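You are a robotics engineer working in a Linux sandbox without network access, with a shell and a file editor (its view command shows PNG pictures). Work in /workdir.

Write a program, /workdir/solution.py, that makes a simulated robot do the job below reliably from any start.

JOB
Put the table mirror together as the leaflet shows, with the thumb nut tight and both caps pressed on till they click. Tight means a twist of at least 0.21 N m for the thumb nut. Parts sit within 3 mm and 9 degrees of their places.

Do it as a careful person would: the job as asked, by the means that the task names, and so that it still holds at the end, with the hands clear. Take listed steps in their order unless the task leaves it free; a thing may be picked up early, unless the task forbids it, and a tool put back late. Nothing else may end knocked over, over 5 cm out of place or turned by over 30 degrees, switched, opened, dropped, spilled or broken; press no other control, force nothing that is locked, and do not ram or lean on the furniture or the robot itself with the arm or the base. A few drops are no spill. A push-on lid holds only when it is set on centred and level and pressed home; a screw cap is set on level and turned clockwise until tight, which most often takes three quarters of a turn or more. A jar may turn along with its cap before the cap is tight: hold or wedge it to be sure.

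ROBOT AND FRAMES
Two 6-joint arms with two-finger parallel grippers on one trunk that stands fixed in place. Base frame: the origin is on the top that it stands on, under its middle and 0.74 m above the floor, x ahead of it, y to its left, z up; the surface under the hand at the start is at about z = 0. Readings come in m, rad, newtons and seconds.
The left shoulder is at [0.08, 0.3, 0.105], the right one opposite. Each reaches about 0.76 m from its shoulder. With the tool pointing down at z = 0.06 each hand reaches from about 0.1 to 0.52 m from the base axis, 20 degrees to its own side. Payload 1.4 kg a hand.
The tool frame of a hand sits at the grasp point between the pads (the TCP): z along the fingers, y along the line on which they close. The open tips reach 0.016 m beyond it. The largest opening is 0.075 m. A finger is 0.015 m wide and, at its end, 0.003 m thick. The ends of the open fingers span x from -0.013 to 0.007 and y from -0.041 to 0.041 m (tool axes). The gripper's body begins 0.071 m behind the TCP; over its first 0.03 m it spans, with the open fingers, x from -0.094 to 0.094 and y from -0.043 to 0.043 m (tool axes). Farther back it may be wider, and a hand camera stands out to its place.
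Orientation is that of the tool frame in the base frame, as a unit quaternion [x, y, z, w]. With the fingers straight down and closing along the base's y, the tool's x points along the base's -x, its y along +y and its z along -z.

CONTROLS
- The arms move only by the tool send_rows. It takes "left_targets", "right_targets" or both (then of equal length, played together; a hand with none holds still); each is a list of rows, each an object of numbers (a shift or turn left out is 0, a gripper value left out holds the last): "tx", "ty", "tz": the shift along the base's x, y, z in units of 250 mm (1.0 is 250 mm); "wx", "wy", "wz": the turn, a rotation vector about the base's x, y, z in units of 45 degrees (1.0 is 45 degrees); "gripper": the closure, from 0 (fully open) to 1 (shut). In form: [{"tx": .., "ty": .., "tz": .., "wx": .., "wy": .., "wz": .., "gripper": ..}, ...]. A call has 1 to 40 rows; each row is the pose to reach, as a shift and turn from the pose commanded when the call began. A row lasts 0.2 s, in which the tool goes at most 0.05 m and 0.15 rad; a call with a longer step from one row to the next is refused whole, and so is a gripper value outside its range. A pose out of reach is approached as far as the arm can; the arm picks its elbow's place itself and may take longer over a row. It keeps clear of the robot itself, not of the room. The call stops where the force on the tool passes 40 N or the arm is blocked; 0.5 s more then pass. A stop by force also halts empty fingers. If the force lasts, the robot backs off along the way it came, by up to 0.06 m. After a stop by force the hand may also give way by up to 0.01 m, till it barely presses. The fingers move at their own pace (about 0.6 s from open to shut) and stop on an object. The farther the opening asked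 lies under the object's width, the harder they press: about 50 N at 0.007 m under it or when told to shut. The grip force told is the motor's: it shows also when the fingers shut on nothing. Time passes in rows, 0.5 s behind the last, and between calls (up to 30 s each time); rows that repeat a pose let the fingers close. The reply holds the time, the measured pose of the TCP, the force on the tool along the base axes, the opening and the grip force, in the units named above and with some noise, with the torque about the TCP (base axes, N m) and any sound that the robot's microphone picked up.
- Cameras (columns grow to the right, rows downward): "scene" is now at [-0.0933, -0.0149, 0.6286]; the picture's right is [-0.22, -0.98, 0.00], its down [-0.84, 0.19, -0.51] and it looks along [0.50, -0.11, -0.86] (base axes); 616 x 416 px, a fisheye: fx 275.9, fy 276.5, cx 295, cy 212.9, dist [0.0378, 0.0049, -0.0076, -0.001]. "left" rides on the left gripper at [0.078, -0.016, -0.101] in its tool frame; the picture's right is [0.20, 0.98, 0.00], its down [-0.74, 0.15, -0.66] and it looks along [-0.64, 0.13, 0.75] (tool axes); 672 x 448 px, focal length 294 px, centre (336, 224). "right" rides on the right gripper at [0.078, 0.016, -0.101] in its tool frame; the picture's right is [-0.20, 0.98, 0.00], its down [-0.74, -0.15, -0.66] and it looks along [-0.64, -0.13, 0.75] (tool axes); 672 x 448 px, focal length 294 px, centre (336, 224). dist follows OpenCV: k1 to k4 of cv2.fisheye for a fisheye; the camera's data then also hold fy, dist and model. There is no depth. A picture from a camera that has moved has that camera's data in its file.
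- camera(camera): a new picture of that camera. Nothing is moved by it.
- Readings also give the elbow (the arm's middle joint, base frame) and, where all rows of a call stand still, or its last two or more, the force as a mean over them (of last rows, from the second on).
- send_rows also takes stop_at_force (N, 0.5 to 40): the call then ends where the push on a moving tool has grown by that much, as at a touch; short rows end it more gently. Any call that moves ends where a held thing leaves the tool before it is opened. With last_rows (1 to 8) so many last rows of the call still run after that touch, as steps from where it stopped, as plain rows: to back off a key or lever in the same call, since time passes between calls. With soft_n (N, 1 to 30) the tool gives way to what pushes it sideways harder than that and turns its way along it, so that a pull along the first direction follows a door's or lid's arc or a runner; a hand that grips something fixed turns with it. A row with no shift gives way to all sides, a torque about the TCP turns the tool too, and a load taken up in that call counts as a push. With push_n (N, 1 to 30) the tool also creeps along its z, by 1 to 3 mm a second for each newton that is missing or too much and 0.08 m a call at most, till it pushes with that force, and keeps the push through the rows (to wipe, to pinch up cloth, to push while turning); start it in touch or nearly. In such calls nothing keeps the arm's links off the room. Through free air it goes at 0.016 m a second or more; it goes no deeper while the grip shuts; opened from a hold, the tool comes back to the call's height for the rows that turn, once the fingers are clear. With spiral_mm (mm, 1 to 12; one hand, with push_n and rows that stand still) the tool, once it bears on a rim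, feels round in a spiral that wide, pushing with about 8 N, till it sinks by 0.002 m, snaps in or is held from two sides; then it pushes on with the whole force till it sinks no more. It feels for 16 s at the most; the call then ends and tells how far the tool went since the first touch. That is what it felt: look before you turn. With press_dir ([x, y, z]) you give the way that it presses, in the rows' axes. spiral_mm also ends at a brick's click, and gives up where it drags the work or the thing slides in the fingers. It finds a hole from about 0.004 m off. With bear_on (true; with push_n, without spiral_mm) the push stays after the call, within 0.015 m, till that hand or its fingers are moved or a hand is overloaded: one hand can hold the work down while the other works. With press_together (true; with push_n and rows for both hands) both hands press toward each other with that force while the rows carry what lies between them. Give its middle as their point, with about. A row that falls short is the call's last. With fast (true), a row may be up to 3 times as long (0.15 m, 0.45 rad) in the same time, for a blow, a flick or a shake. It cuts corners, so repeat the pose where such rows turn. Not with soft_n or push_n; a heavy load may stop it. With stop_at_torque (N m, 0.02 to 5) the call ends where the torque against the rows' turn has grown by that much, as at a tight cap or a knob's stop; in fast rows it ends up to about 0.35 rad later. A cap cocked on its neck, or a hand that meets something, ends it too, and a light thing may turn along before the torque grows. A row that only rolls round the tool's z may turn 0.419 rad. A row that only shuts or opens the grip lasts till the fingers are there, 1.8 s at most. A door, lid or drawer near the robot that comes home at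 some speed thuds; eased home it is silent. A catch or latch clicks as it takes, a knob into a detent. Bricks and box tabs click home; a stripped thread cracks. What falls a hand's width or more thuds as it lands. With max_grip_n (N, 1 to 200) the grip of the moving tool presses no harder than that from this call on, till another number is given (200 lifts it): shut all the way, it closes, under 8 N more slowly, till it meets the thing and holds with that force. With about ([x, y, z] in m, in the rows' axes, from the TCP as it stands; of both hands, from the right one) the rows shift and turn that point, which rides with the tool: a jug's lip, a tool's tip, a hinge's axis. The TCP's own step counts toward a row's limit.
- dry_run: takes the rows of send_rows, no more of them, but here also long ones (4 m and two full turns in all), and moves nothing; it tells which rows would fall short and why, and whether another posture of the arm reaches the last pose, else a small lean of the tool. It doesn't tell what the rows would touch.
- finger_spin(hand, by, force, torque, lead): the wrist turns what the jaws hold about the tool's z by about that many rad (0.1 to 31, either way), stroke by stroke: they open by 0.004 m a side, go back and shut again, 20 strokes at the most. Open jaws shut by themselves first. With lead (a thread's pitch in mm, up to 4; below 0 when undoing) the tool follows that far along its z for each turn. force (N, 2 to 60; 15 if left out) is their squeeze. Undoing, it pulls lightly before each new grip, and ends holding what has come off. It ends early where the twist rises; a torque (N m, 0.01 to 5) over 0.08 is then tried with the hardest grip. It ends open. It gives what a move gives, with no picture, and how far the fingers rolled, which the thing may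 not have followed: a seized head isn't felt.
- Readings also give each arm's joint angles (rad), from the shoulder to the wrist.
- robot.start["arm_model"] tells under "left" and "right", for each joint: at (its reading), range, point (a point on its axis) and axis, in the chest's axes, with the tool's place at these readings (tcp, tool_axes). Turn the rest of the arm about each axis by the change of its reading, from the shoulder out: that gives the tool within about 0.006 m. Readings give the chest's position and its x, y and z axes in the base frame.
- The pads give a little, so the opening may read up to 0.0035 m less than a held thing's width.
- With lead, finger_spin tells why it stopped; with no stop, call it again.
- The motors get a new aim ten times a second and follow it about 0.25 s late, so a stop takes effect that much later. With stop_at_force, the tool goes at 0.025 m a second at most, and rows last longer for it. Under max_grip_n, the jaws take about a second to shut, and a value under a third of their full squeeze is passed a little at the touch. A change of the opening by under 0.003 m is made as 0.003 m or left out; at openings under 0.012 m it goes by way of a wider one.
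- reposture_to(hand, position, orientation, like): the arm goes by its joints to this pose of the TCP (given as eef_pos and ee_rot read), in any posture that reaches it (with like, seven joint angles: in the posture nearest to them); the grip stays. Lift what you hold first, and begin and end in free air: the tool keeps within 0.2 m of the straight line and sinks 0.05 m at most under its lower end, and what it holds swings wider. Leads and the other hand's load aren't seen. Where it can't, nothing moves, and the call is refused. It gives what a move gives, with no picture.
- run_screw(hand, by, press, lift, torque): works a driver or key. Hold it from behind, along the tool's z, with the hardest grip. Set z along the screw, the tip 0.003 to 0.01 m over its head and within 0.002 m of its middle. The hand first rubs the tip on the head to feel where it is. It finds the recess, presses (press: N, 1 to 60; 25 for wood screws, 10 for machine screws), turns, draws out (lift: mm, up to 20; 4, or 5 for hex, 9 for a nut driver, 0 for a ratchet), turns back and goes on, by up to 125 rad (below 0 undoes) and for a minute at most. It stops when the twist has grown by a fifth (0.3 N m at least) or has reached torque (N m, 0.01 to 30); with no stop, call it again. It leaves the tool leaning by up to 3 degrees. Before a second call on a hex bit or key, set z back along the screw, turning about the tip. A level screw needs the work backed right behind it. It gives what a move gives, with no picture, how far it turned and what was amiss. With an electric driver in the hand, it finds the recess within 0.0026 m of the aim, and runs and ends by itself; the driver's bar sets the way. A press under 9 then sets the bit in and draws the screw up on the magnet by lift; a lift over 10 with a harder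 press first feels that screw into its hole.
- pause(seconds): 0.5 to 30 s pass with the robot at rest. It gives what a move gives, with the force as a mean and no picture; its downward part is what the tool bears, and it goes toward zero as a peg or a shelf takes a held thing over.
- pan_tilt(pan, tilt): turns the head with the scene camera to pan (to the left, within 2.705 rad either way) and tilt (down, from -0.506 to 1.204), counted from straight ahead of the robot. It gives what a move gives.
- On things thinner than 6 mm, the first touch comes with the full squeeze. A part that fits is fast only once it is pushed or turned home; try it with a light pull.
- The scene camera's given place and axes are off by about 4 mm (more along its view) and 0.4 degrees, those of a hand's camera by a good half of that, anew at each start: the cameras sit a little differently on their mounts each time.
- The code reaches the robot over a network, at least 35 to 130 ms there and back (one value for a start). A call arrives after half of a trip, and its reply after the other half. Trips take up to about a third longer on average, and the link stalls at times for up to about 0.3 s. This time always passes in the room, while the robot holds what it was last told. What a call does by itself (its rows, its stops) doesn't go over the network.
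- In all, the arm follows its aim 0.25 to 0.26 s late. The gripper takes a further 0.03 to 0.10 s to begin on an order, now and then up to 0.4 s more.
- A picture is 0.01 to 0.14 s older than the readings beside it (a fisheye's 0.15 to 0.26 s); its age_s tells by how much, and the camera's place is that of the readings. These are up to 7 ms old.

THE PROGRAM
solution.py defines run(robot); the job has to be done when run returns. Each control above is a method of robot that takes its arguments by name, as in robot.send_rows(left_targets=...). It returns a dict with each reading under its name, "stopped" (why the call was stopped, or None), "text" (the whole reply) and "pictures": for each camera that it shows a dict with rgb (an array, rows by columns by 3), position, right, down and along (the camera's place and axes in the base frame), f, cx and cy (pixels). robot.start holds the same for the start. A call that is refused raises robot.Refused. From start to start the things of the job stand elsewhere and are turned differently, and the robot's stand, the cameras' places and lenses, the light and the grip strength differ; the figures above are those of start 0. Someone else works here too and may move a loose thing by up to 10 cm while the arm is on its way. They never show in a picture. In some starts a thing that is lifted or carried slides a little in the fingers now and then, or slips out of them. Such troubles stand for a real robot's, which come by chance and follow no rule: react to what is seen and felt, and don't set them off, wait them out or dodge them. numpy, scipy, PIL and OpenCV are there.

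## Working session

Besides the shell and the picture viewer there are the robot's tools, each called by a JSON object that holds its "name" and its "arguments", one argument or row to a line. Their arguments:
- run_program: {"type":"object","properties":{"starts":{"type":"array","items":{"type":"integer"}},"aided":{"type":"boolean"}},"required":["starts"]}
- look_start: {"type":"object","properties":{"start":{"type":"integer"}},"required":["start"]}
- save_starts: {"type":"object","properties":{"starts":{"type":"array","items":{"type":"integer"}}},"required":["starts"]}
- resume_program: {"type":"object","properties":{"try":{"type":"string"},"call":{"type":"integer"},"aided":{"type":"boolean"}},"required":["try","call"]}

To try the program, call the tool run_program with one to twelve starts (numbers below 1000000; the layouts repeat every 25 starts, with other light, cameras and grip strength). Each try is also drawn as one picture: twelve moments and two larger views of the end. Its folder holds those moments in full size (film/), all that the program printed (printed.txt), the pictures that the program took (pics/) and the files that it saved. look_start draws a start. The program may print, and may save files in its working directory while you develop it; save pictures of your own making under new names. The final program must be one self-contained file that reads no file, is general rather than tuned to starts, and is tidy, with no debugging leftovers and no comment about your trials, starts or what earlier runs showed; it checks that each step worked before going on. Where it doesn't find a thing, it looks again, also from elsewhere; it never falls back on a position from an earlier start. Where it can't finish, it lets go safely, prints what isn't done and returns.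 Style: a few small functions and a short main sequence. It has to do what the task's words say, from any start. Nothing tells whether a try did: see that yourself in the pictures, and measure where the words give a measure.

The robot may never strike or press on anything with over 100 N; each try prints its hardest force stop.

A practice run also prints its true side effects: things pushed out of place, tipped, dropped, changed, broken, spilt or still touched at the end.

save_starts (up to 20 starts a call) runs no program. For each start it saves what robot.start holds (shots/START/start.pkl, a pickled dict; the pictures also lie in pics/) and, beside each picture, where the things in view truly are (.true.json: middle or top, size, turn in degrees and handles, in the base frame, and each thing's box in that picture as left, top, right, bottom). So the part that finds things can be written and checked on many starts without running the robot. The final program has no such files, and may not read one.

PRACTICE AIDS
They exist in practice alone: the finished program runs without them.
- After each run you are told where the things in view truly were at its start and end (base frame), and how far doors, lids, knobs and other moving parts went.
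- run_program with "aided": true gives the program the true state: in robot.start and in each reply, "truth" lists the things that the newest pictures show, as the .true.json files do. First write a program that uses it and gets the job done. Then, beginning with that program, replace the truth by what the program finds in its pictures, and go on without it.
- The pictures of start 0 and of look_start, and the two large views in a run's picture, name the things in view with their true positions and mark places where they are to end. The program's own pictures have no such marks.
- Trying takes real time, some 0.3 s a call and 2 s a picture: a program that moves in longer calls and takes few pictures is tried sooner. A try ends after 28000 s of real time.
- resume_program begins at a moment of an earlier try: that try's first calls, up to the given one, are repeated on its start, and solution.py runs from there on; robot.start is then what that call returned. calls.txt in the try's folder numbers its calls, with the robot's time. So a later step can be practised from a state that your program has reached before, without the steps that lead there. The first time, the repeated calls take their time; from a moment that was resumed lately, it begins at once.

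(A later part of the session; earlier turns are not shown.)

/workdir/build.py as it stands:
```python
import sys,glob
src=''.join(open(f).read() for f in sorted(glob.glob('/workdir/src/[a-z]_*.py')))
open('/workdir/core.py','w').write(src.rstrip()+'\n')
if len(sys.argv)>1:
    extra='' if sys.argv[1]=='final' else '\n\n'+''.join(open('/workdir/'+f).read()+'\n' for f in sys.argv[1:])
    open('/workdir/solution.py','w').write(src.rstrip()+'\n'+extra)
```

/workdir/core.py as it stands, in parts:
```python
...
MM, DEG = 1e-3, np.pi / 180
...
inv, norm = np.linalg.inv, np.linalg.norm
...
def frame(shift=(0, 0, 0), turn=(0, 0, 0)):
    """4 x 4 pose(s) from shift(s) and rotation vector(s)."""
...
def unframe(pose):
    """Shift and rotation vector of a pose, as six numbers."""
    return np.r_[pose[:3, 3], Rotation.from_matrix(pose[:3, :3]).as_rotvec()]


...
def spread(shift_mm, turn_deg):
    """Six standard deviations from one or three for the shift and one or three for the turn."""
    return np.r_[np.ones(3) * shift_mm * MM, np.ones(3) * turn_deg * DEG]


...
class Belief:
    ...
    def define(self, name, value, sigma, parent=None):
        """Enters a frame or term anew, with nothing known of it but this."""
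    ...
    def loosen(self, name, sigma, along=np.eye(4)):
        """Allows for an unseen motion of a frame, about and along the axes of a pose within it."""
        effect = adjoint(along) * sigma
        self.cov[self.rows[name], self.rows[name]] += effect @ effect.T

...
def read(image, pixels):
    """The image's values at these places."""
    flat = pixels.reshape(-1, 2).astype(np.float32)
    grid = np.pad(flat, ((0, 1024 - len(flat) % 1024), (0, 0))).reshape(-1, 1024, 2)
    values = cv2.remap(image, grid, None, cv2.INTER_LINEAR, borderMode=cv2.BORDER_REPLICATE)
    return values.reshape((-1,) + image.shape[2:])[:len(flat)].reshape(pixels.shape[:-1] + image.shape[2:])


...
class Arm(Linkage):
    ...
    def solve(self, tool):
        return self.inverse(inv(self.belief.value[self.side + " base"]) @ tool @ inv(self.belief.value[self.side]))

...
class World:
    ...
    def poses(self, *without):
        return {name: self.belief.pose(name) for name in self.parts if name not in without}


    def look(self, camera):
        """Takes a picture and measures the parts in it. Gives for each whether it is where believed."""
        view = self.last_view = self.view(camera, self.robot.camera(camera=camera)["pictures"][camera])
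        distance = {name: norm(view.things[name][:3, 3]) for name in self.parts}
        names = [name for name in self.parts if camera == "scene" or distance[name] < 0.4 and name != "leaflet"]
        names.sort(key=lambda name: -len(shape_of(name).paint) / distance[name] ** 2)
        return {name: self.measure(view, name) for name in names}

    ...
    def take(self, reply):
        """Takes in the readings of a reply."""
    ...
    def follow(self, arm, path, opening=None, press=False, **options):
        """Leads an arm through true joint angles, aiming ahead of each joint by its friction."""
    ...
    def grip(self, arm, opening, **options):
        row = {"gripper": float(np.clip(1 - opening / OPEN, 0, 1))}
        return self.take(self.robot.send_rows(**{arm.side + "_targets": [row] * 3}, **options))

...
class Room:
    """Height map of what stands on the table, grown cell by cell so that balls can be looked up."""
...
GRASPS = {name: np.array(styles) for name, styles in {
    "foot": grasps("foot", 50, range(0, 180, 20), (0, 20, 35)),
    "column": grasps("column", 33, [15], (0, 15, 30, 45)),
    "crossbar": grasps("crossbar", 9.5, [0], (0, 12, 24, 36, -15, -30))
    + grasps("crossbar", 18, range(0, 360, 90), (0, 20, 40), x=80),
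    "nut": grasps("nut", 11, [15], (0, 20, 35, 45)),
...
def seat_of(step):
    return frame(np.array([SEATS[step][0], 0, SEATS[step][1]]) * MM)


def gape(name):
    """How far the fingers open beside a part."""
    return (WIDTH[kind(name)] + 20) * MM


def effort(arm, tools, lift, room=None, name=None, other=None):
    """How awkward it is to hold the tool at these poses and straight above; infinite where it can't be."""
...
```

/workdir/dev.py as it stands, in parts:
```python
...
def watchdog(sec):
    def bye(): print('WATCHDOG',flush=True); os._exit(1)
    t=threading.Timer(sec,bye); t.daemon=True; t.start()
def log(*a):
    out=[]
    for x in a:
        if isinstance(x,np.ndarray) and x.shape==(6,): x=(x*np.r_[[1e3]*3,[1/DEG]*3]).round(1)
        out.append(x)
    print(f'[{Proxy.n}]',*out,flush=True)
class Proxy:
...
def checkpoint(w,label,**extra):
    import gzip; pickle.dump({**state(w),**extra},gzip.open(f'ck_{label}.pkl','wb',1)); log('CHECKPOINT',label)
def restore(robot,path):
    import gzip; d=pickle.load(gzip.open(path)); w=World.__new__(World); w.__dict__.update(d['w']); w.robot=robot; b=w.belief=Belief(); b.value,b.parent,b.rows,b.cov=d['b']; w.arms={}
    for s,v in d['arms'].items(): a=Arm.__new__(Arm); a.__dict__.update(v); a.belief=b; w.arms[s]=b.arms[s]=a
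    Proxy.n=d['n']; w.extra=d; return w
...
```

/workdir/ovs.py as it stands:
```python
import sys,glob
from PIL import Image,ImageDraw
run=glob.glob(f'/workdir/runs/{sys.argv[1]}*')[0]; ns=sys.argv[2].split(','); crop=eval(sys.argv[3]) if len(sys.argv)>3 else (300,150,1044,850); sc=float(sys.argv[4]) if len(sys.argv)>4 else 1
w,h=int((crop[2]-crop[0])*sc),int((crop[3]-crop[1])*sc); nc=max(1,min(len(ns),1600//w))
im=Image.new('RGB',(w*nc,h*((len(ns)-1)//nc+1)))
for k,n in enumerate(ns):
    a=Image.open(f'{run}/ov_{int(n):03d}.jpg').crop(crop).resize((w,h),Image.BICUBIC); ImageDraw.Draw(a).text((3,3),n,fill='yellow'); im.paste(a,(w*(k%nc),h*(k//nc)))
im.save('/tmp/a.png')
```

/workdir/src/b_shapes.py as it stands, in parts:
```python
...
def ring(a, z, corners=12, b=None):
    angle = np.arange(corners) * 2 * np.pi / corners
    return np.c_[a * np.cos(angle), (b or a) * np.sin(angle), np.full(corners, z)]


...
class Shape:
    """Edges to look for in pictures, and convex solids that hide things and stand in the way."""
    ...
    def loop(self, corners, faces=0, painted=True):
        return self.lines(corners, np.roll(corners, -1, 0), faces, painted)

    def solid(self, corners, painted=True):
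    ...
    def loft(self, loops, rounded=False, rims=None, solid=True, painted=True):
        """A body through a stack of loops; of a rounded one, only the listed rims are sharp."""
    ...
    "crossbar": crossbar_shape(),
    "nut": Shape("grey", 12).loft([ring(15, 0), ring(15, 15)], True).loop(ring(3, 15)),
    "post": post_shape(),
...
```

View /tmp/a.png

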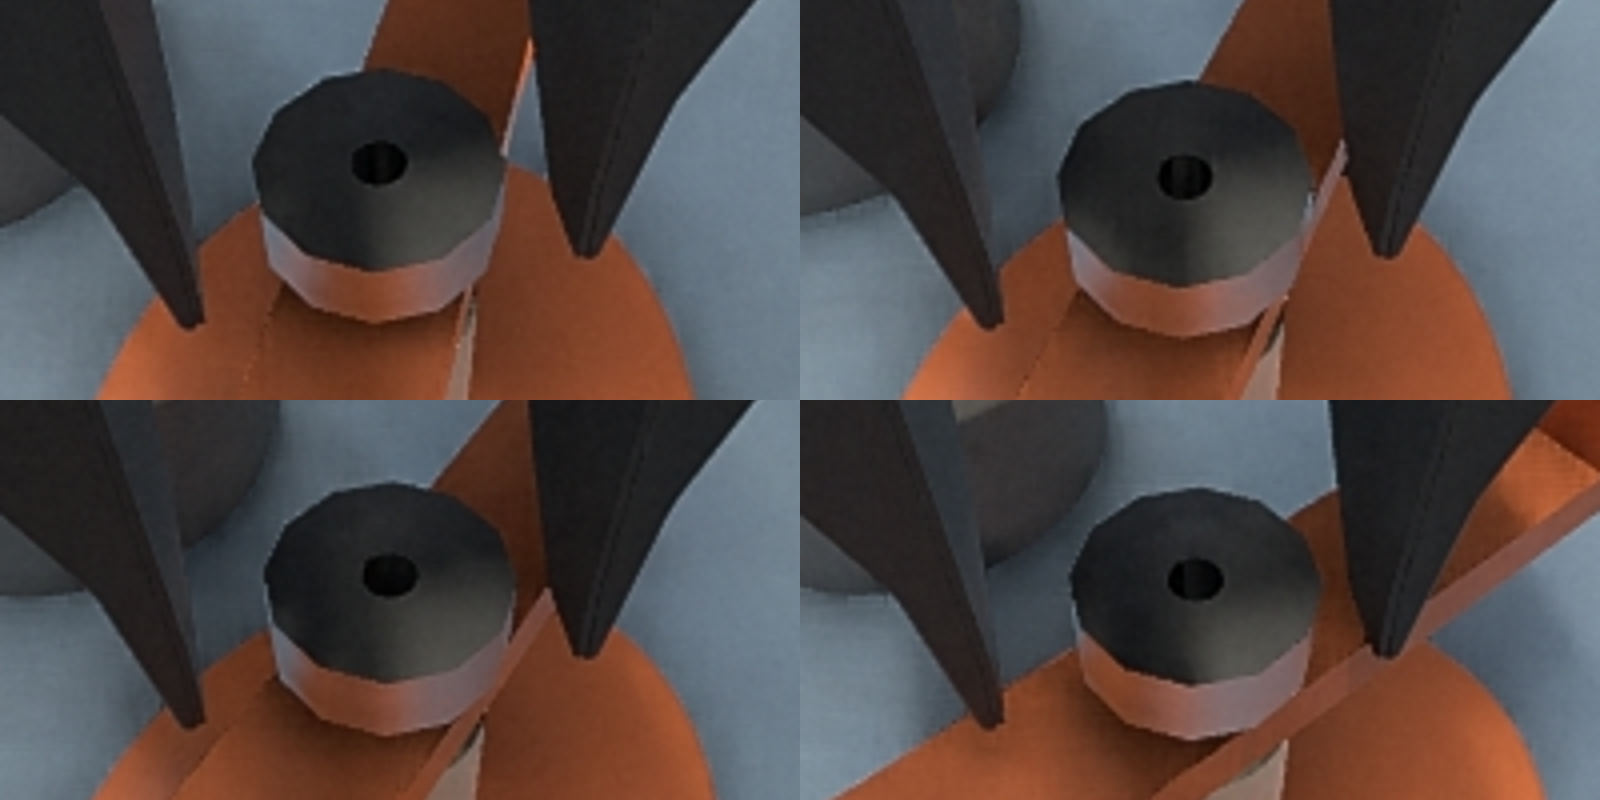

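```bash
cd /workdir; python - <<'EOF'
import re
s=open('src/b_shapes.py').read()
s=s.replace('''Shape("grey", 12).loft([ring(15, 0), ring(15, 15)], True).loop(ring(3, 15)),''','''Shape("grey", 12).loft([ring(15, 3), ring(15, 15)], True).loop(ring(3, 15)).solid([ring(8, 0), ring(8, 3)]),''')
open('src/b_shapes.py','w').write(s)
EOF
cat > exp4.py <<'EOF'
def run(robot):
    watchdog(1500); robot=Proxy(robot); w=restore(robot,'/workdir/runs/014_start0/ck_nut_on.pkl'); b=w.belief; arm=w.arms['right']
    w.look(arm.side); seat=lambda:b.pose('foot')@seat_of('nut')
    log('nut',unframe(inv(seat())@b.pose('nut')))
    G=GRASPS['nut'][0][0]
    def tools(h,yaws): return seat()@frame(Z*h,Z*np.array(yaws)[:,None])@G
    room=Room(w,w.poses('nut')); yaws=np.arange(-360,361,10)*DEG
    now=unframe(inv(seat())@b.pose(arm.side)@inv(G)); y0=now[5]; h=now[2]; log('now',now)
    ok=np.isfinite(effort(arm,tools(h,y0+yaws),0,room,'nut')); print(''.join('#' if o else '.' for o in ok)); print(arm.solve(tools(h,y0+yaws))[::3].round(2))
    def turn(h0,h1,a,c,**k):
        n=int(abs(c-a)/0.12)+2; P=seat()@frame(Z*np.linspace(h0,h1,n)[1:,None],Z*np.linspace(a,c,n)[1:,None])@G
        r=w.follow(arm,arm.solve(P),**k); log('turn',unframe(inv(P[-1])@b.pose(arm.side)),r[arm.side+'_ft_force'],r[arm.side+'_moment'],r[arm.side+'_grip_width'])
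    k0=36; lo=k0; hi=k0
    while lo>0 and ok[lo-1]: lo-=1
    while hi<72 and ok[hi+1]: hi+=1
    print(lo,hi); a=y0; c=y0+yaws[max(lo,k0-12)]
    h-=0.002
    for i in range(16):
        turn(h,h-0.0004,a,c,press=True); h-=0.0004
        w.grip(arm,gape('nut')); arm.held=None
        pose=inv(b.pose('foot'))@b.pose(arm.side)@inv(G); e=unframe(pose)
        b.define('nut',frame(e[2]*Z,e[5]*Z),spread([0.2,0.2,2],[0.5,0.5,4]),'foot'); b.loosen('foot',spread([2,2,0],[0,0,4]))
        w.look(arm.side); n=unframe(inv(seat())@b.pose('nut')); log('nut',n,'foot',unframe(b.pose('foot')))
        h=n[2]; e=unframe(inv(seat())@b.pose(arm.side)@inv(G))[5]
        c=n[5]+round((e-n[5])/(30*DEG))*30*DEG; c=c+2*np.pi*round((y0-c)/2/np.pi)
        a=c+150*DEG
        turn(h,h,c,a); w.look(arm.side); 
        if i%4==3: checkpoint(w,f'nut{i}',a=a,c=c,h=h)
        w.grip(arm,0)
EOF
python build.py dev.py exp.py exp4.py
```

```text
(no output)
```

{"name": "resume_program", "arguments": {
  "try": "014_start0",
  "call": 137,
  "aided": true
}}

```text
start 0: the program ran to its end; ended at 417 s after 97 calls; force stops 0; side effects: tm nut is still touched; picture: runs/015_start0/film.png
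truly, at the start (base frame, m): mirror foot middle [0.185, -0.196, 0.044], turned -16.0 degrees; cream column middle [0.365, -0.129, 0.025], turned -31.0 degrees; crossbar middle [0.136, 0.051, 0.016], turned -50.0 degrees; forked post middle [0.243, 0.035, 0.059], turned -45.0 degrees; forked post middle [0.289, -0.012, 0.059], turned -45.0 degrees; round mirror middle [0.591, -0.314, 0.08], turned -45.0 degrees; thumb nut middle [0.469, -0.347, 0.008], turned -103.0 degrees; post cap middle [0.487, -0.452, 0.009], turned -33.0 degrees; post cap middle [0.393, -0.305, 0.009], turned -77.0 degrees; leaflet middle [0.563, 0.046, 0.133], turned -47.0 degrees
truly, at the end (base frame, m): mirror foot middle [0.108, -0.08, 0.044], turned -78.0 degrees; cream column middle [0.108, -0.08, 0.041], turned -144.0 degrees; crossbar middle [0.108, -0.08, 0.082], turned 102.0 degrees; forked post middle [0.243, 0.035, 0.059], turned -45.0 degrees; forked post middle [0.289, -0.012, 0.059], turned -45.0 degrees; round mirror middle [0.591, -0.314, 0.08], turned -45.0 degrees; thumb nut middle [0.108, -0.08, 0.083], turned -115.0 degrees; post cap middle [0.487, -0.452, 0.009], turned -33.0 degrees; post cap middle [0.393, -0.305, 0.009], turned -77.0 degrees; leaflet middle [0.563, 0.046, 0.133], turned -47.0 degrees
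2, -0.06] 0.049
[203] look r cro 0.89/101 foo 0.96/131 hol 0.93/103 pos2 0.96/23 pos1 0.89/112 nut 0.89/155 !col 0.66/57
[205] turn [ 1.8  0.2 -0.2 -0.3 -1.4 -0.3] [1.5, 1.2, 1.4] [0.28, -0.08, 0.05] 0.0281
[207] look r cro 0.96/152 foo 0.96/143 hol 0.91/81 pos1 0.84/142 nut 0.91/153 !col 0.60/75
[207] nut [  -0.1   -0.     2.9    0.1   -0.1 -118.8] foot [120.2 -76.5  -0.1   0.1   0.   88.6]
[208] turn [ 0.1 -1.4  0.1  0.3  0.  -0.6] [0.5, 2.6, 0.8] [0.02, -0.02, -0.02] 0.049
[209] look r cro 0.92/103 foo 0.95/130 hol 0.97/102 pos2 0.95/19 pos1 0.92/106 nut 0.90/155 col 0.71/57
[209] CHECKPOINT nut11
[211] turn [ 1.1  0.2  0.3 -0.2 -1.3 -0.4] [0.7, 0.8, 1.0] [0.2, -0.2, 0.07] 0.0281
[213] look r cro 0.92/148 foo 0.99/142 hol 0.92/81 pos1 0.87/143 !pos2 0.48/29 nut 0.91/154 !col 0.59/76
[213] nut [  -0.1   -0.     2.5    0.1   -0.1 -118.9] foot [119.6 -76.4  -0.1   0.1   0.   88.2]
[214] turn [ 1.3 -1.6 -1.4  0.  -0.2 -0.7] [0.0, 3.4, 1.2] [-0.01, -0.03, -0.07] 0.049
[215] look r cro 0.94/105 foo 0.92/129 hol 0.95/107 pos2 0.95/22 pos1 0.92/112 nut 0.88/152 col 0.68/58
[217] turn [ 2.7  0.  -0.6 -0.2 -1.3 -0.3] [2.7, 2.3, 1.9] [0.26, -0.05, 0.05] 0.0281
[219] look r cro 0.95/145 foo 0.97/146 hol 0.91/81 pos1 0.86/145 !pos2 0.66/40 nut 0.90/152 !col 0.65/77
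[219] nut [  -0.1   -0.     2.     0.1   -0.  -119.2] foot [119.4 -76.9  -0.1   0.1   0.   88.3]
[220] turn [-0.5 -2.9 -1.6  0.2 -0.1 -0.5] [0.1, 3.0, 1.5] [-0.01, -0.01, -0.04] 0.049
[221] look r cro 0.94/100 foo 0.96/124 hol 0.93/108 pos2 0.95/21 pos1 0.90/113 nut 0.86/153 col 0.68/57
[223] turn [ 3.3 -0.6 -1.4 -0.2 -1.3 -2.4] [0.3, 1.3, 2.9] [0.11, -0.2, 0.25] 0.0281
[225] look r !cro 0.12/157 foo 0.71/151 hol 0.94/66 pos1 0.85/139 !pos2 0.40/33 nut 0.93/153 col 0.67/72
[225] nut [   0.    -0.     1.5   -0.    -0.  -123.7] foot [115.8 -77.4  -0.1   0.1   0.   66.6]
[226] turn [-0.7 -3.  -2.3  0.1  0.2 -2.1] [-0.1, 2.2, 0.1] [0.06, -0.01, -0.06] 0.049
[227] look r cro 0.94/147 foo 0.88/146 hol 0.95/88 pos1 0.93/80 nut 0.82/147 !col 0.63/71
[229] turn [ 6.8 -2.4 -1.8 -0.  -0.3 -1.3] [-0.4, 2.4, 2.6] [0.03, -0.13, 0.2] 0.0281
[231] look r !cro 0.09/160 !foo 0.28/158 hol 0.85/61 pos1 0.86/141 nut 0.93/155 !col 0.44/75
[231] nut [ -0.    0.1   0.4  -0.2  -0.3 -92.8] foot [108.5 -78.7  -0.1   0.1   0.   67.1]
[232] turn [-4.3  0.7  0.9 -0.3 -1.2 -1.1] [0.1, 2.8, -0.2] [0.06, -0.04, -0.05] 0.049
[233] look r !cro 0.05/147 !foo 0.10/147 hol 0.97/69 pos1 0.96/45 nut 0.83/158 !col 0.27/80
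[233] CHECKPOINT nut15
```

```bash
cd /workdir; grep -v 'look' runs/015_start0/printed.txt
```

```text
[138] nut [ 0.9  0.6  8.7 -0.1 -0.2  0.2]
[138] now [ 0.6  0.8  9.9 -0.5  0.9 -0.3]
##########...........#########################...........################
[[ 1.4  -0.01  1.91  1.24  1.56 -0.42]
 [ 1.47 -0.06  1.96  1.24  1.56 -0.88]
 [ 1.51 -0.14  2.03  1.25  1.56 -1.36]
 [ 1.5  -0.23  2.1   1.26  1.56 -1.89]
 [ 1.44 -0.3   2.15  1.29  1.56 -2.48]
 [ 1.33 -0.33  2.17  1.3   1.56 -3.12]
 [ 1.21 -0.3   2.16  1.29  1.56  2.53]
 [ 1.14 -0.23  2.1   1.27  1.56  1.94]
 [ 1.14 -0.14  2.03  1.25  1.56  1.4 ]
 [ 1.17 -0.06  1.96  1.24  1.56  0.92]
 [ 1.24 -0.01  1.91  1.24  1.56  0.46]
 [ 1.32  0.01  1.89  1.24  1.56  0.02]
 [ 1.4  -0.01  1.91  1.24  1.56 -0.42]
 [ 1.47 -0.06  1.96  1.24  1.56 -0.88]
 [ 1.51 -0.14  2.03  1.25  1.56 -1.36]
 [ 1.5  -0.23  2.1   1.26  1.56 -1.89]
 [ 1.44 -0.3   2.15  1.29  1.56 -2.48]
 [ 1.33 -0.33  2.17  1.3   1.56 -3.12]
 [ 1.21 -0.3   2.16  1.29  1.56  2.53]
 [ 1.14 -0.23  2.1   1.27  1.56  1.94]
 [ 1.14 -0.14  2.03  1.25  1.56  1.4 ]
 [ 1.17 -0.06  1.96  1.24  1.56  0.92]
 [ 1.24 -0.01  1.91  1.24  1.56  0.46]
 [ 1.32  0.01  1.89  1.24  1.56  0.02]
 [ 1.4  -0.01  1.91  1.24  1.56 -0.42]]
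21 45
[139] turn [-0.   0.7 -0.6  0.7 -0.5 -0.8] [1.4, 2.1, -1.6] [0.28, -0.04, 0.08] 0.0281
[141] nut [   0.1   -0.1    7.6   -0.     0.1 -117.6] foot [123.5 -73.9  -0.1   0.1   0.   87.6]
[142] turn [ 1.8 -1.8 -1.7  0.7  0.4 -0.6] [0.4, 3.2, 0.6] [0.05, 0.0, -0.03] 0.049
[145] turn [ 2.4  0.3 -1.5  0.2 -0.9 -0.5] [1.1, 0.9, 2.3] [0.23, 0.08, 0.07] 0.0281
[147] nut [   0.    -0.     7.1    0.     0.  -117.3] foot [123.6 -74.1  -0.1   0.1   0.   87.7]
[148] turn [ 0.3 -2.3 -0.7  0.6  0.2 -0.2] [0.7, 1.5, 1.1] [0.0, -0.05, 0.01] 0.0493
[151] turn [ 1.9  0.5 -0.5 -0.1 -1.  -0.3] [0.7, 0.6, 0.7] [0.29, -0.07, 0.11] 0.0281
[153] nut [  -0.1   -0.     6.7    0.1   -0.  -117.2] foot [123.3 -74.5  -0.1   0.1   0.   87.8]
[154] turn [ 0.3 -0.5 -0.6  0.4  0.3 -0.2] [0.2, 2.2, 0.7] [0.02, -0.01, -0.02] 0.049
[157] turn [ 2.1  0.4 -0.5 -0.3 -1.6 -0.2] [1.7, 0.0, 1.1] [0.23, -0.07, 0.1] 0.0281
[159] nut [  -0.1   -0.     6.2    0.1   -0.1 -117.2] foot [122.9 -74.8  -0.1   0.1   0.   87.7]
[160] turn [ 1.1 -1.  -0.1  0.1 -0.1 -0.3] [0.1, 2.5, 0.1] [0.02, -0.04, -0.02] 0.049
[161] CHECKPOINT nut3
[163] turn [ 2.4  0.2  0.2 -0.5 -1.3 -0.4] [1.9, 2.7, 2.4] [-0.04, 0.06, 0.06] 0.0281
[165] nut [  -0.1   -0.     5.7    0.1   -0.  -117.1] foot [122.6 -74.7  -0.1   0.1   0.   87.8]
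[166] turn [-0.5 -0.4 -0.7  0.1 -0.1 -0.4] [1.0, 3.9, 0.7] [0.0, 0.03, -0.06] 0.049
[169] turn [ 0.7 -0.  -0.6 -0.4 -1.1 -0.3] [0.9, 1.5, 1.2] [0.16, -0.11, 0.04] 0.0281
[171] nut [  -0.1   -0.     5.3    0.1   -0.1 -117.7] foot [121.9 -74.7  -0.1   0.1   0.   88.5]
[172] turn [ 1.2 -0.7 -0.8  0.1  0.3 -0.5] [0.3, 2.3, 1.2] [0.01, 0.0, -0.03] 0.049
[175] turn [ 2.3  0.1 -0.7 -0.4 -1.2 -0.1] [2.0, 2.1, 1.3] [-0.08, 0.11, 0.08] 0.0281
[177] nut [  -0.1   -0.     4.8    0.1   -0.1 -117.9] foot [121.6 -74.9  -0.1   0.1   0.   88.5]
[178] turn [-0.7 -3.8 -2.  -0.2 -0.1 -0.2] [1.2, 2.7, 0.5] [0.03, -0.03, -0.06] 0.049
[181] turn [ 1.6  0.3 -1.6  0.3 -1.1 -0.8] [2.6, 0.7, 2.7] [0.33, -0.13, 0.09] 0.0281
[183] nut [  -0.1    0.     4.5    0.1   -0.1 -117.3] foot [121.3 -75.4  -0.1   0.1   0.   88.4]
[184] turn [-0.1 -2.1 -1.6  0.6  0.1 -1. ] [0.5, 2.2, 1.1] [0.02, -0.05, -0.06] 0.049
[185] CHECKPOINT nut7
[187] turn [ 1.6  0.2 -1.3 -0.3 -1.5 -0.1] [2.5, 1.5, 2.5] [0.15, -0.02, 0.1] 0.0281
[189] nut [  -0.1   -0.     4.     0.1   -0.1 -118.4] foot [121.  -75.8  -0.1   0.1   0.   88.7]
[190] turn [ 0.4 -3.5 -1.7 -0.1 -0.1 -0.2] [1.3, 3.4, 0.8] [0.05, -0.06, -0.07] 0.049
[193] turn [ 1.2  0.1 -1.  -0.2 -1.6 -0.6] [1.6, 1.0, 1.7] [0.23, 0.06, 0.07] 0.0281
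[195] nut [  -0.1    0.     3.7    0.1   -0.1 -118.3] foot [120.9 -75.9  -0.1   0.1   0.   88.7]
[196] turn [ 0.9 -1.5 -0.2  0.4  0.  -0.7] [0.9, 1.5, 1.5] [0.01, -0.04, -0.05] 0.049
[199] turn [ 2.   0.3  0.3 -0.1 -1.4 -0.2] [1.8, 0.8, 1.8] [0.19, -0.03, 0.09] 0.0281
[201] nut [  -0.1   -0.     3.3    0.1   -0.1 -118.8] foot [120.7 -76.3  -0.1   0.1   0.   88.8]
[202] turn [-0.1 -2.2 -0.6  0.6 -0.1 -0.4] [0.4, 2.0, 0.8] [0.02, -0.02, -0.06] 0.049
[205] turn [ 1.8  0.2 -0.2 -0.3 -1.4 -0.3] [1.5, 1.2, 1.4] [0.28, -0.08, 0.05] 0.0281
[207] nut [  -0.1   -0.     2.9    0.1   -0.1 -118.8] foot [120.2 -76.5  -0.1   0.1   0.   88.6]
[208] turn [ 0.1 -1.4  0.1  0.3  0.  -0.6] [0.5, 2.6, 0.8] [0.02, -0.02, -0.02] 0.049
[209] CHECKPOINT nut11
[211] turn [ 1.1  0.2  0.3 -0.2 -1.3 -0.4] [0.7, 0.8, 1.0] [0.2, -0.2, 0.07] 0.0281
[213] nut [  -0.1   -0.     2.5    0.1   -0.1 -118.9] foot [119.6 -76.4  -0.1   0.1   0.   88.2]
[214] turn [ 1.3 -1.6 -1.4  0.  -0.2 -0.7] [0.0, 3.4, 1.2] [-0.01, -0.03, -0.07] 0.049
[217] turn [ 2.7  0.  -0.6 -0.2 -1.3 -0.3] [2.7, 2.3, 1.9] [0.26, -0.05, 0.05] 0.0281
[219] nut [  -0.1   -0.     2.     0.1   -0.  -119.2] foot [119.4 -76.9  -0.1   0.1   0.   88.3]
[220] turn [-0.5 -2.9 -1.6  0.2 -0.1 -0.5] [0.1, 3.0, 1.5] [-0.01, -0.01, -0.04] 0.049
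[223] turn [ 3.3 -0.6 -1.4 -0.2 -1.3 -2.4] [0.3, 1.3, 2.9] [0.11, -0.2, 0.25] 0.0281
[225] nut [   0.    -0.     1.5   -0.    -0.  -123.7] foot [115.8 -77.4  -0.1   0.1   0.   66.6]
[226] turn [-0.7 -3.  -2.3  0.1  0.2 -2.1] [-0.1, 2.2, 0.1] [0.06, -0.01, -0.06] 0.049
[229] turn [ 6.8 -2.4 -1.8 -0.  -0.3 -1.3] [-0.4, 2.4, 2.6] [0.03, -0.13, 0.2] 0.0281
[231] nut [ -0.    0.1   0.4  -0.2  -0.3 -92.8] foot [108.5 -78.7  -0.1   0.1   0.   67.1]
[232] turn [-4.3  0.7  0.9 -0.3 -1.2 -1.1] [0.1, 2.8, -0.2] [0.06, -0.04, -0.05] 0.049
[233] CHECKPOINT nut15
```

```bash
cd /workdir; cat > exp4.py <<'EOF'
def run(robot):
    watchdog(1500); robot=Proxy(robot); w=restore(robot,'/workdir/runs/015_start0/ck_nut11.pkl'); b=w.belief; arm=w.arms['right']
    seat=lambda:b.pose('foot')@seat_of('nut'); G=GRASPS['nut'][0][0]; a,c,h=(w.extra[k] for k in 'ach'); y0=0
    def turn(h0,h1,a,c,step=0.12,**k):
        n=int(abs(c-a)/step)+2; P=seat()@frame(Z*np.linspace(h0,h1,n)[1:,None],Z*np.linspace(a,c,n)[1:,None])@G
        t0=robot.last['t'] if hasattr(robot,'last') and isinstance(robot.last,dict) else 0
        r=w.follow(arm,arm.solve(P),**k); log('turn',round(c/DEG),unframe(inv(seat())@b.pose(arm.side)@inv(G)),r[arm.side+'_ft_force'],r[arm.side+'_moment'],r[arm.side+'_grip_width'],round(r['t']-t0,1),n); return r
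    for i in range(4):
        w.grip(arm,0)
        turn(h,h-0.008,a,a,press=True)
        r=turn(h-0.008,h-0.0084,a,c,press=True,stop_at_torque=0.2); 
        if r['stopped']: print(r['text']); break
        turn(h-0.0084,h-0.0004,c,c,press=True); arm.pressed*=0
        w.grip(arm,gape('nut')); b.loosen('nut',spread([0,0,1],[0,0,4])); b.loosen('foot',spread([2,2,0],[0,0,4]))
        w.look(arm.side); n=unframe(inv(seat())@b.pose('nut')); log('nut',n,'foot',unframe(b.pose('foot')))
        h=n[2]; turn(h,h,c,a)
    checkpoint(w,'tight')
    def raw(dz,da):
        r=w.take(robot.send_rows(right_targets=[dict(tz=dz/250,wz=-da/45)]*3)); log('raw',dz,da,unframe(inv(seat())@b.pose(arm.side)@inv(G)),r['right_ft_force'],r['right_moment'],r['right_grip_width'])
    raw(0,0)
    for k in range(5):
        for j in range(4): raw(0,3)
        b.loosen('foot',spread([2,2,0],[0,0,4])); w.look('right'); log('foot',unframe(b.pose('foot')))
        raw(-5,0)
EOF
python build.py dev.py exp.py exp4.py
```

```text
(no output)
```

{"name": "resume_program", "arguments": {
  "try": "015_start0",
  "call": 209,
  "aided": true
}}

```text
start 0: the program ran to its end; ended at 432 s after 48 calls; force stops 0; side effects: tm crossbar is still touched; tm nut is still touched; picture: runs/016_start0/film.png
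truly, at the start (base frame, m): mirror foot middle [0.185, -0.196, 0.044], turned -16.0 degrees; cream column middle [0.365, -0.129, 0.025], turned -31.0 degrees; crossbar middle [0.136, 0.051, 0.016], turned -50.0 degrees; forked post middle [0.243, 0.035, 0.059], turned -45.0 degrees; forked post middle [0.289, -0.012, 0.059], turned -45.0 degrees; round mirror middle [0.591, -0.314, 0.08], turned -45.0 degrees; thumb nut middle [0.469, -0.347, 0.008], turned -103.0 degrees; post cap middle [0.487, -0.452, 0.009], turned -33.0 degrees; post cap middle [0.393, -0.305, 0.009], turned -77.0 degrees; leaflet middle [0.563, 0.046, 0.133], turned -47.0 degrees
truly, at the end (base frame, m): mirror foot middle [0.12, -0.079, 0.044], turned 78.0 degrees; cream column middle [0.12, -0.079, 0.041], turned 12.0 degrees; crossbar middle [0.12, -0.079, 0.082], turned -97.0 degrees; forked post middle [0.243, 0.035, 0.059], turned -45.0 degrees; forked post middle [0.289, -0.012, 0.059], turned -45.0 degrees; round mirror middle [0.591, -0.314, 0.08], turned -45.0 degrees; thumb nut middle [0.12, -0.079, 0.083], turned 5.0 degrees; leaflet middle [0.563, 0.046, 0.133], turned -47.0 degrees
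.6, 5.7] [-0.12, 0.07, 0.45] 0.0281
[236] raw 0 3 [  -0.    -0.3    0.3   -0.8   -2.2 -110.7] [2.2, 1.4, 4.8] [-0.09, 0.03, 0.47] 0.0281
[237] raw 0 3 [   0.5   -0.6    0.3   -1.2   -2.1 -114.2] [1.8, 1.6, 5.3] [-0.25, 0.12, 0.45] 0.0281
[238] look r cro 0.90/164 !foo 0.25/145 hol 0.87/80 pos1 0.79/143 pos2 0.85/45 !nut 0.59/109 !col 0.53/80
[238] foot [119.4 -76.7  -0.1   0.1   0.   84.6]
[239] raw -5 0 [   0.1    0.3    0.    -0.7   -2.5 -111.1] [1.8, 2.1, 8.9] [-0.41, 0.12, 0.34] 0.0284
[240] raw 0 3 [   0.2    0.2   -0.1   -0.7   -2.6 -112.9] [3.2, 1.8, 9.2] [-0.35, 0.12, 0.54] 0.0284
[241] raw 0 3 [   0.2    0.1   -0.2   -0.6   -2.9 -115.7] [1.9, -0.4, 8.3] [-0.14, 0.02, 0.55] 0.0284
[242] raw 0 3 [   0.4   -0.3   -0.3   -0.9   -2.8 -118.1] [2.3, -0.4, 9.0] [-0.14, 0.04, 0.6] 0.0284
[243] raw 0 3 [   0.3   -0.5   -0.5   -0.9   -2.9 -121.2] [1.5, -0.9, 8.5] [-0.25, -0.08, 0.68] 0.0284
[244] look r cro 0.89/159 !foo 0.32/145 hol 0.88/96 pos1 0.83/128 pos2 0.65/151 nut 0.71/96 !col 0.51/78
[244] foot [119.6 -76.7  -0.1   0.1   0.   83.2]
[245] raw -5 0 [   0.6    0.1   -0.4   -0.9   -2.8 -120.4] [1.3, 0.1, 14.1] [-0.38, 0.07, 0.46] 0.0284
[246] raw 0 3 [   0.2    0.3   -0.8   -0.7   -3.  -123.4] [0.9, 0.1, 13.0] [-0.33, 0.02, 0.52] 0.0284
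[247] raw 0 3 [   0.5    0.4   -1.3   -0.5   -3.2 -128.4] [0.6, -1.6, 12.7] [-0.27, -0.12, 0.22] 0.0284
[248] raw 0 3 [   0.3    0.1   -1.4   -0.8   -2.9 -131. ] [0.8, -1.1, 14.2] [-0.25, -0.04, 0.28] 0.0284
[249] raw 0 3 [   0.4    0.4   -1.5   -0.7   -3.  -134.6] [2.3, 0.2, 12.8] [-0.32, 0.15, 0.19] 0.0284
[250] look r cro 0.94/135 !foo 0.36/134 pos1 0.93/60 hol 0.92/109 pos2 0.75/148 nut 0.70/103 !col 0.49/71
[250] foot [119.3 -77.3  -0.1   0.1   0.   83.1]
[251] raw -5 0 [   0.7    0.2   -1.3   -0.5   -3.  -135.1] [2.4, -1.2, 16.9] [-0.62, 0.21, 0.13] 0.0284
[252] raw 0 3 [   1.1    0.2   -1.4   -0.4   -3.1 -137.5] [3.3, -1.3, 17.7] [-0.48, 0.19, 0.21] 0.0284
[253] raw 0 3 [   1.     0.2   -1.6   -0.6   -3.  -140.5] [2.7, -3.5, 17.4] [-0.21, 0.19, 0.23] 0.0284
[254] raw 0 3 [   1.1    0.3   -1.7   -0.4   -3.2 -144.2] [3.7, -2.7, 16.9] [-0.51, 0.52, 0.24] 0.0284
[255] raw 0 3 [   0.8    0.1   -1.6   -0.6   -3.1 -145. ] [-0.3, -2.0, 16.3] [-0.31, 0.01, 0.25] 0.0284
[256] look r cro 0.91/118 !foo 0.36/153 pos1 0.90/30 hol 0.91/120 pos2 0.92/87 nut 0.66/99 !col 0.59/67
[256] foot [119.2 -77.   -0.1   0.1   0.   82.7]
[257] raw -5 0 [   1.1   -0.2   -1.3   -0.7   -3.  -145. ] [0.1, -1.9, 20.0] [-0.48, 0.15, 0.12] 0.0284
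```

```bash
cd /workdir; grep -v 'look\|^left\|^chest\|^head' runs/016_start0/printed.txt
```

```text
[211] turn 31 [ 0.5  0.7  2.2  0.  -0.4 31.3] [1.0, 1.0, 9.9] [-0.17, 0.23, 0.08] 0.0281 1.2 2
[212] turn -119 [   0.4    0.6    1.4   -0.2   -2.3 -118.7] [2.0, 0.8, 7.2] [-0.07, -0.12, 0.06] 0.0281 5.6 23
[213] turn -119 [  -0.2   -0.1    1.5   -0.5   -2.4 -119.1] [-1.4, -1.2, -4.8] [0.05, 0.03, 0.07] 0.0281 1.2 2
[215] nut [  -0.1   -0.1    2.5    0.1   -0.  -119.3] foot [120.3 -76.9  -0.1   0.1   0.   88.7]
[216] turn 31 [ 0.9  0.6  0.3 -0.9  0.6 31.5] [1.2, 3.0, 0.8] [0.05, 0.05, -0.07] 0.0493 6.4 23
[218] turn 31 [ 1.1  0.4 -0.1 -0.5 -0.6 31.6] [-1.6, 2.2, 4.8] [-0.21, -0.11, -0.03] 0.0281 1.2 2
[219] turn -119 [   0.8   -0.1   -0.4    0.1   -0.9 -118.6] [1.8, 1.4, 5.7] [0.07, -0.11, 0.11] 0.0281 5.6 23
[220] turn -119 [  -0.3    0.3    0.    -0.1   -0.6 -119.1] [-1.2, -2.8, -6.6] [0.12, -0.04, 0.05] 0.0281 1.2 2
[222] nut [  -0.    -0.1    2.1    0.    -0.  -122.8] foot [120.2 -77.1  -0.1   0.1   0.   93.9]
[223] turn 31 [ 0.3 -1.4  1.6 -0.6 -0.  31.1] [0.8, 3.0, 1.0] [0.05, 0.03, -0.03] 0.049 6.3 23
[225] turn 31 [-0.4 -0.6  0.8 -0.3  0.1 31.3] [-1.1, -0.4, 9.4] [-0.24, -0.01, 0.07] 0.0284 1.2 2
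[226] send_rows STOP stopped in row 21 (right hand): the torque grew by the amount asked; the commanded pose is now the measured one stopped in row 21 (right hand): the torque grew by the amount asked; the commanded pose is now the measured one
[226] turn -119 [   0.1    1.2    0.7    0.    -1.1 -100.8] [-1.0, -0.6, -0.7] [-0.17, -0.02, -0.28] 0.0281 5.4 23
t: 397.5
right_eef_pos: [0.1134, -0.0677, 0.0973]
right_ee_rot: [-0.076, 0.996, 0.033, 0.014]
right_ft_force: [-1.0, -0.6, -0.7]
right_moment: [-0.17, -0.02, -0.28]
right_grip_width: 0.0281
right_finger_force: 49.2
right_joint angles: [1.182, -0.113, 0.0, 2.04, 1.143, 1.567, 1.03]
right_elbow: [0.0561, -0.3088, 0.3672]
right joints allow a turn about the tool's z of: [1.047, -3.316]
stopped in row 21 (right hand): the torque grew by the amount asked; the commanded pose is now the measured one
[226] CHECKPOINT tight
[227] raw 0 0 [  -0.3    1.1    0.9   -0.    -1.1 -100.1] [-1.5, -0.5, -0.4] [-0.23, -0.04, -0.07] 0.0281
[228] raw 0 3 [  -0.2    0.8    0.9   -0.    -1.1 -100.7] [0.5, 0.6, 0.2] [-0.17, 0.12, 0.11] 0.0281
[229] raw 0 3 [   0.1    0.9    0.8   -0.1   -1.  -102.3] [0.8, 0.7, 1.1] [0.24, -0.04, 0.22] 0.0281
[230] raw 0 3 [   1.1    1.6    0.8   -0.3   -0.7 -105.5] [1.1, 2.7, 2.0] [-0.06, 0.05, 0.3] 0.0281
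[231] raw 0 3 [   0.1    1.4    0.7   -0.6   -1.2 -108.1] [1.6, 3.0, 2.1] [-0.2, 0.03, 0.29] 0.0281
[232] foot [118.9 -77.3  -0.1   0.1   0.   88.4]
[233] raw -5 0 [   0.2    0.1    0.5   -0.4   -1.4 -103. ] [1.3, 3.6, 5.8] [-0.33, 0.06, 0.26] 0.0281
[234] raw 0 3 [   0.3   -0.2    0.4   -0.6   -1.6 -104.9] [2.2, 1.6, 5.7] [-0.08, 0.0, 0.38] 0.0281
[235] raw 0 3 [   0.    -0.4    0.4   -0.7   -1.9 -107.6] [2.3, 0.6, 5.7] [-0.12, 0.07, 0.45] 0.0281
[236] raw 0 3 [  -0.    -0.3    0.3   -0.8   -2.2 -110.7] [2.2, 1.4, 4.8] [-0.09, 0.03, 0.47] 0.0281
[237] raw 0 3 [   0.5   -0.6    0.3   -1.2   -2.1 -114.2] [1.8, 1.6, 5.3] [-0.25, 0.12, 0.45] 0.0281
[238] foot [119.4 -76.7  -0.1   0.1   0.   84.6]
[239] raw -5 0 [   0.1    0.3    0.    -0.7   -2.5 -111.1] [1.8, 2.1, 8.9] [-0.41, 0.12, 0.34] 0.0284
[240] raw 0 3 [   0.2    0.2   -0.1   -0.7   -2.6 -112.9] [3.2, 1.8, 9.2] [-0.35, 0.12, 0.54] 0.0284
[241] raw 0 3 [   0.2    0.1   -0.2   -0.6   -2.9 -115.7] [1.9, -0.4, 8.3] [-0.14, 0.02, 0.55] 0.0284
[242] raw 0 3 [   0.4   -0.3   -0.3   -0.9   -2.8 -118.1] [2.3, -0.4, 9.0] [-0.14, 0.04, 0.6] 0.0284
[243] raw 0 3 [   0.3   -0.5   -0.5   -0.9   -2.9 -121.2] [1.5, -0.9, 8.5] [-0.25, -0.08, 0.68] 0.0284
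[244] foot [119.6 -76.7  -0.1   0.1   0.   83.2]
[245] raw -5 0 [   0.6    0.1   -0.4   -0.9   -2.8 -120.4] [1.3, 0.1, 14.1] [-0.38, 0.07, 0.46] 0.0284
[246] raw 0 3 [   0.2    0.3   -0.8   -0.7   -3.  -123.4] [0.9, 0.1, 13.0] [-0.33, 0.02, 0.52] 0.0284
[247] raw 0 3 [   0.5    0.4   -1.3   -0.5   -3.2 -128.4] [0.6, -1.6, 12.7] [-0.27, -0.12, 0.22] 0.0284
[248] raw 0 3 [   0.3    0.1   -1.4   -0.8   -2.9 -131. ] [0.8, -1.1, 14.2] [-0.25, -0.04, 0.28] 0.0284
[249] raw 0 3 [   0.4    0.4   -1.5   -0.7   -3.  -134.6] [2.3, 0.2, 12.8] [-0.32, 0.15, 0.19] 0.0284
[250] foot [119.3 -77.3  -0.1   0.1   0.   83.1]
[251] raw -5 0 [   0.7    0.2   -1.3   -0.5   -3.  -135.1] [2.4, -1.2, 16.9] [-0.62, 0.21, 0.13] 0.0284
[252] raw 0 3 [   1.1    0.2   -1.4   -0.4   -3.1 -137.5] [3.3, -1.3, 17.7] [-0.48, 0.19, 0.21] 0.0284
[253] raw 0 3 [   1.     0.2   -1.6   -0.6   -3.  -140.5] [2.7, -3.5, 17.4] [-0.21, 0.19, 0.23] 0.0284
[254] raw 0 3 [   1.1    0.3   -1.7   -0.4   -3.2 -144.2] [3.7, -2.7, 16.9] [-0.51, 0.52, 0.24] 0.0284
[255] raw 0 3 [   0.8    0.1   -1.6   -0.6   -3.1 -145. ] [-0.3, -2.0, 16.3] [-0.31, 0.01, 0.25] 0.0284
[256] foot [119.2 -77.   -0.1   0.1   0.   82.7]
[257] raw -5 0 [   1.1   -0.2   -1.3   -0.7   -3.  -145. ] [0.1, -1.9, 20.0] [-0.48, 0.15, 0.12] 0.0284
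```

```bash
cd /workdir; python ovs.py 016 232,238,244,250,256 "(420,200,920,700)" 1.05; grep -i "sound\|crack\|hear" -r runs/016_start0/*.txt | head
```

```text
(no output)
```

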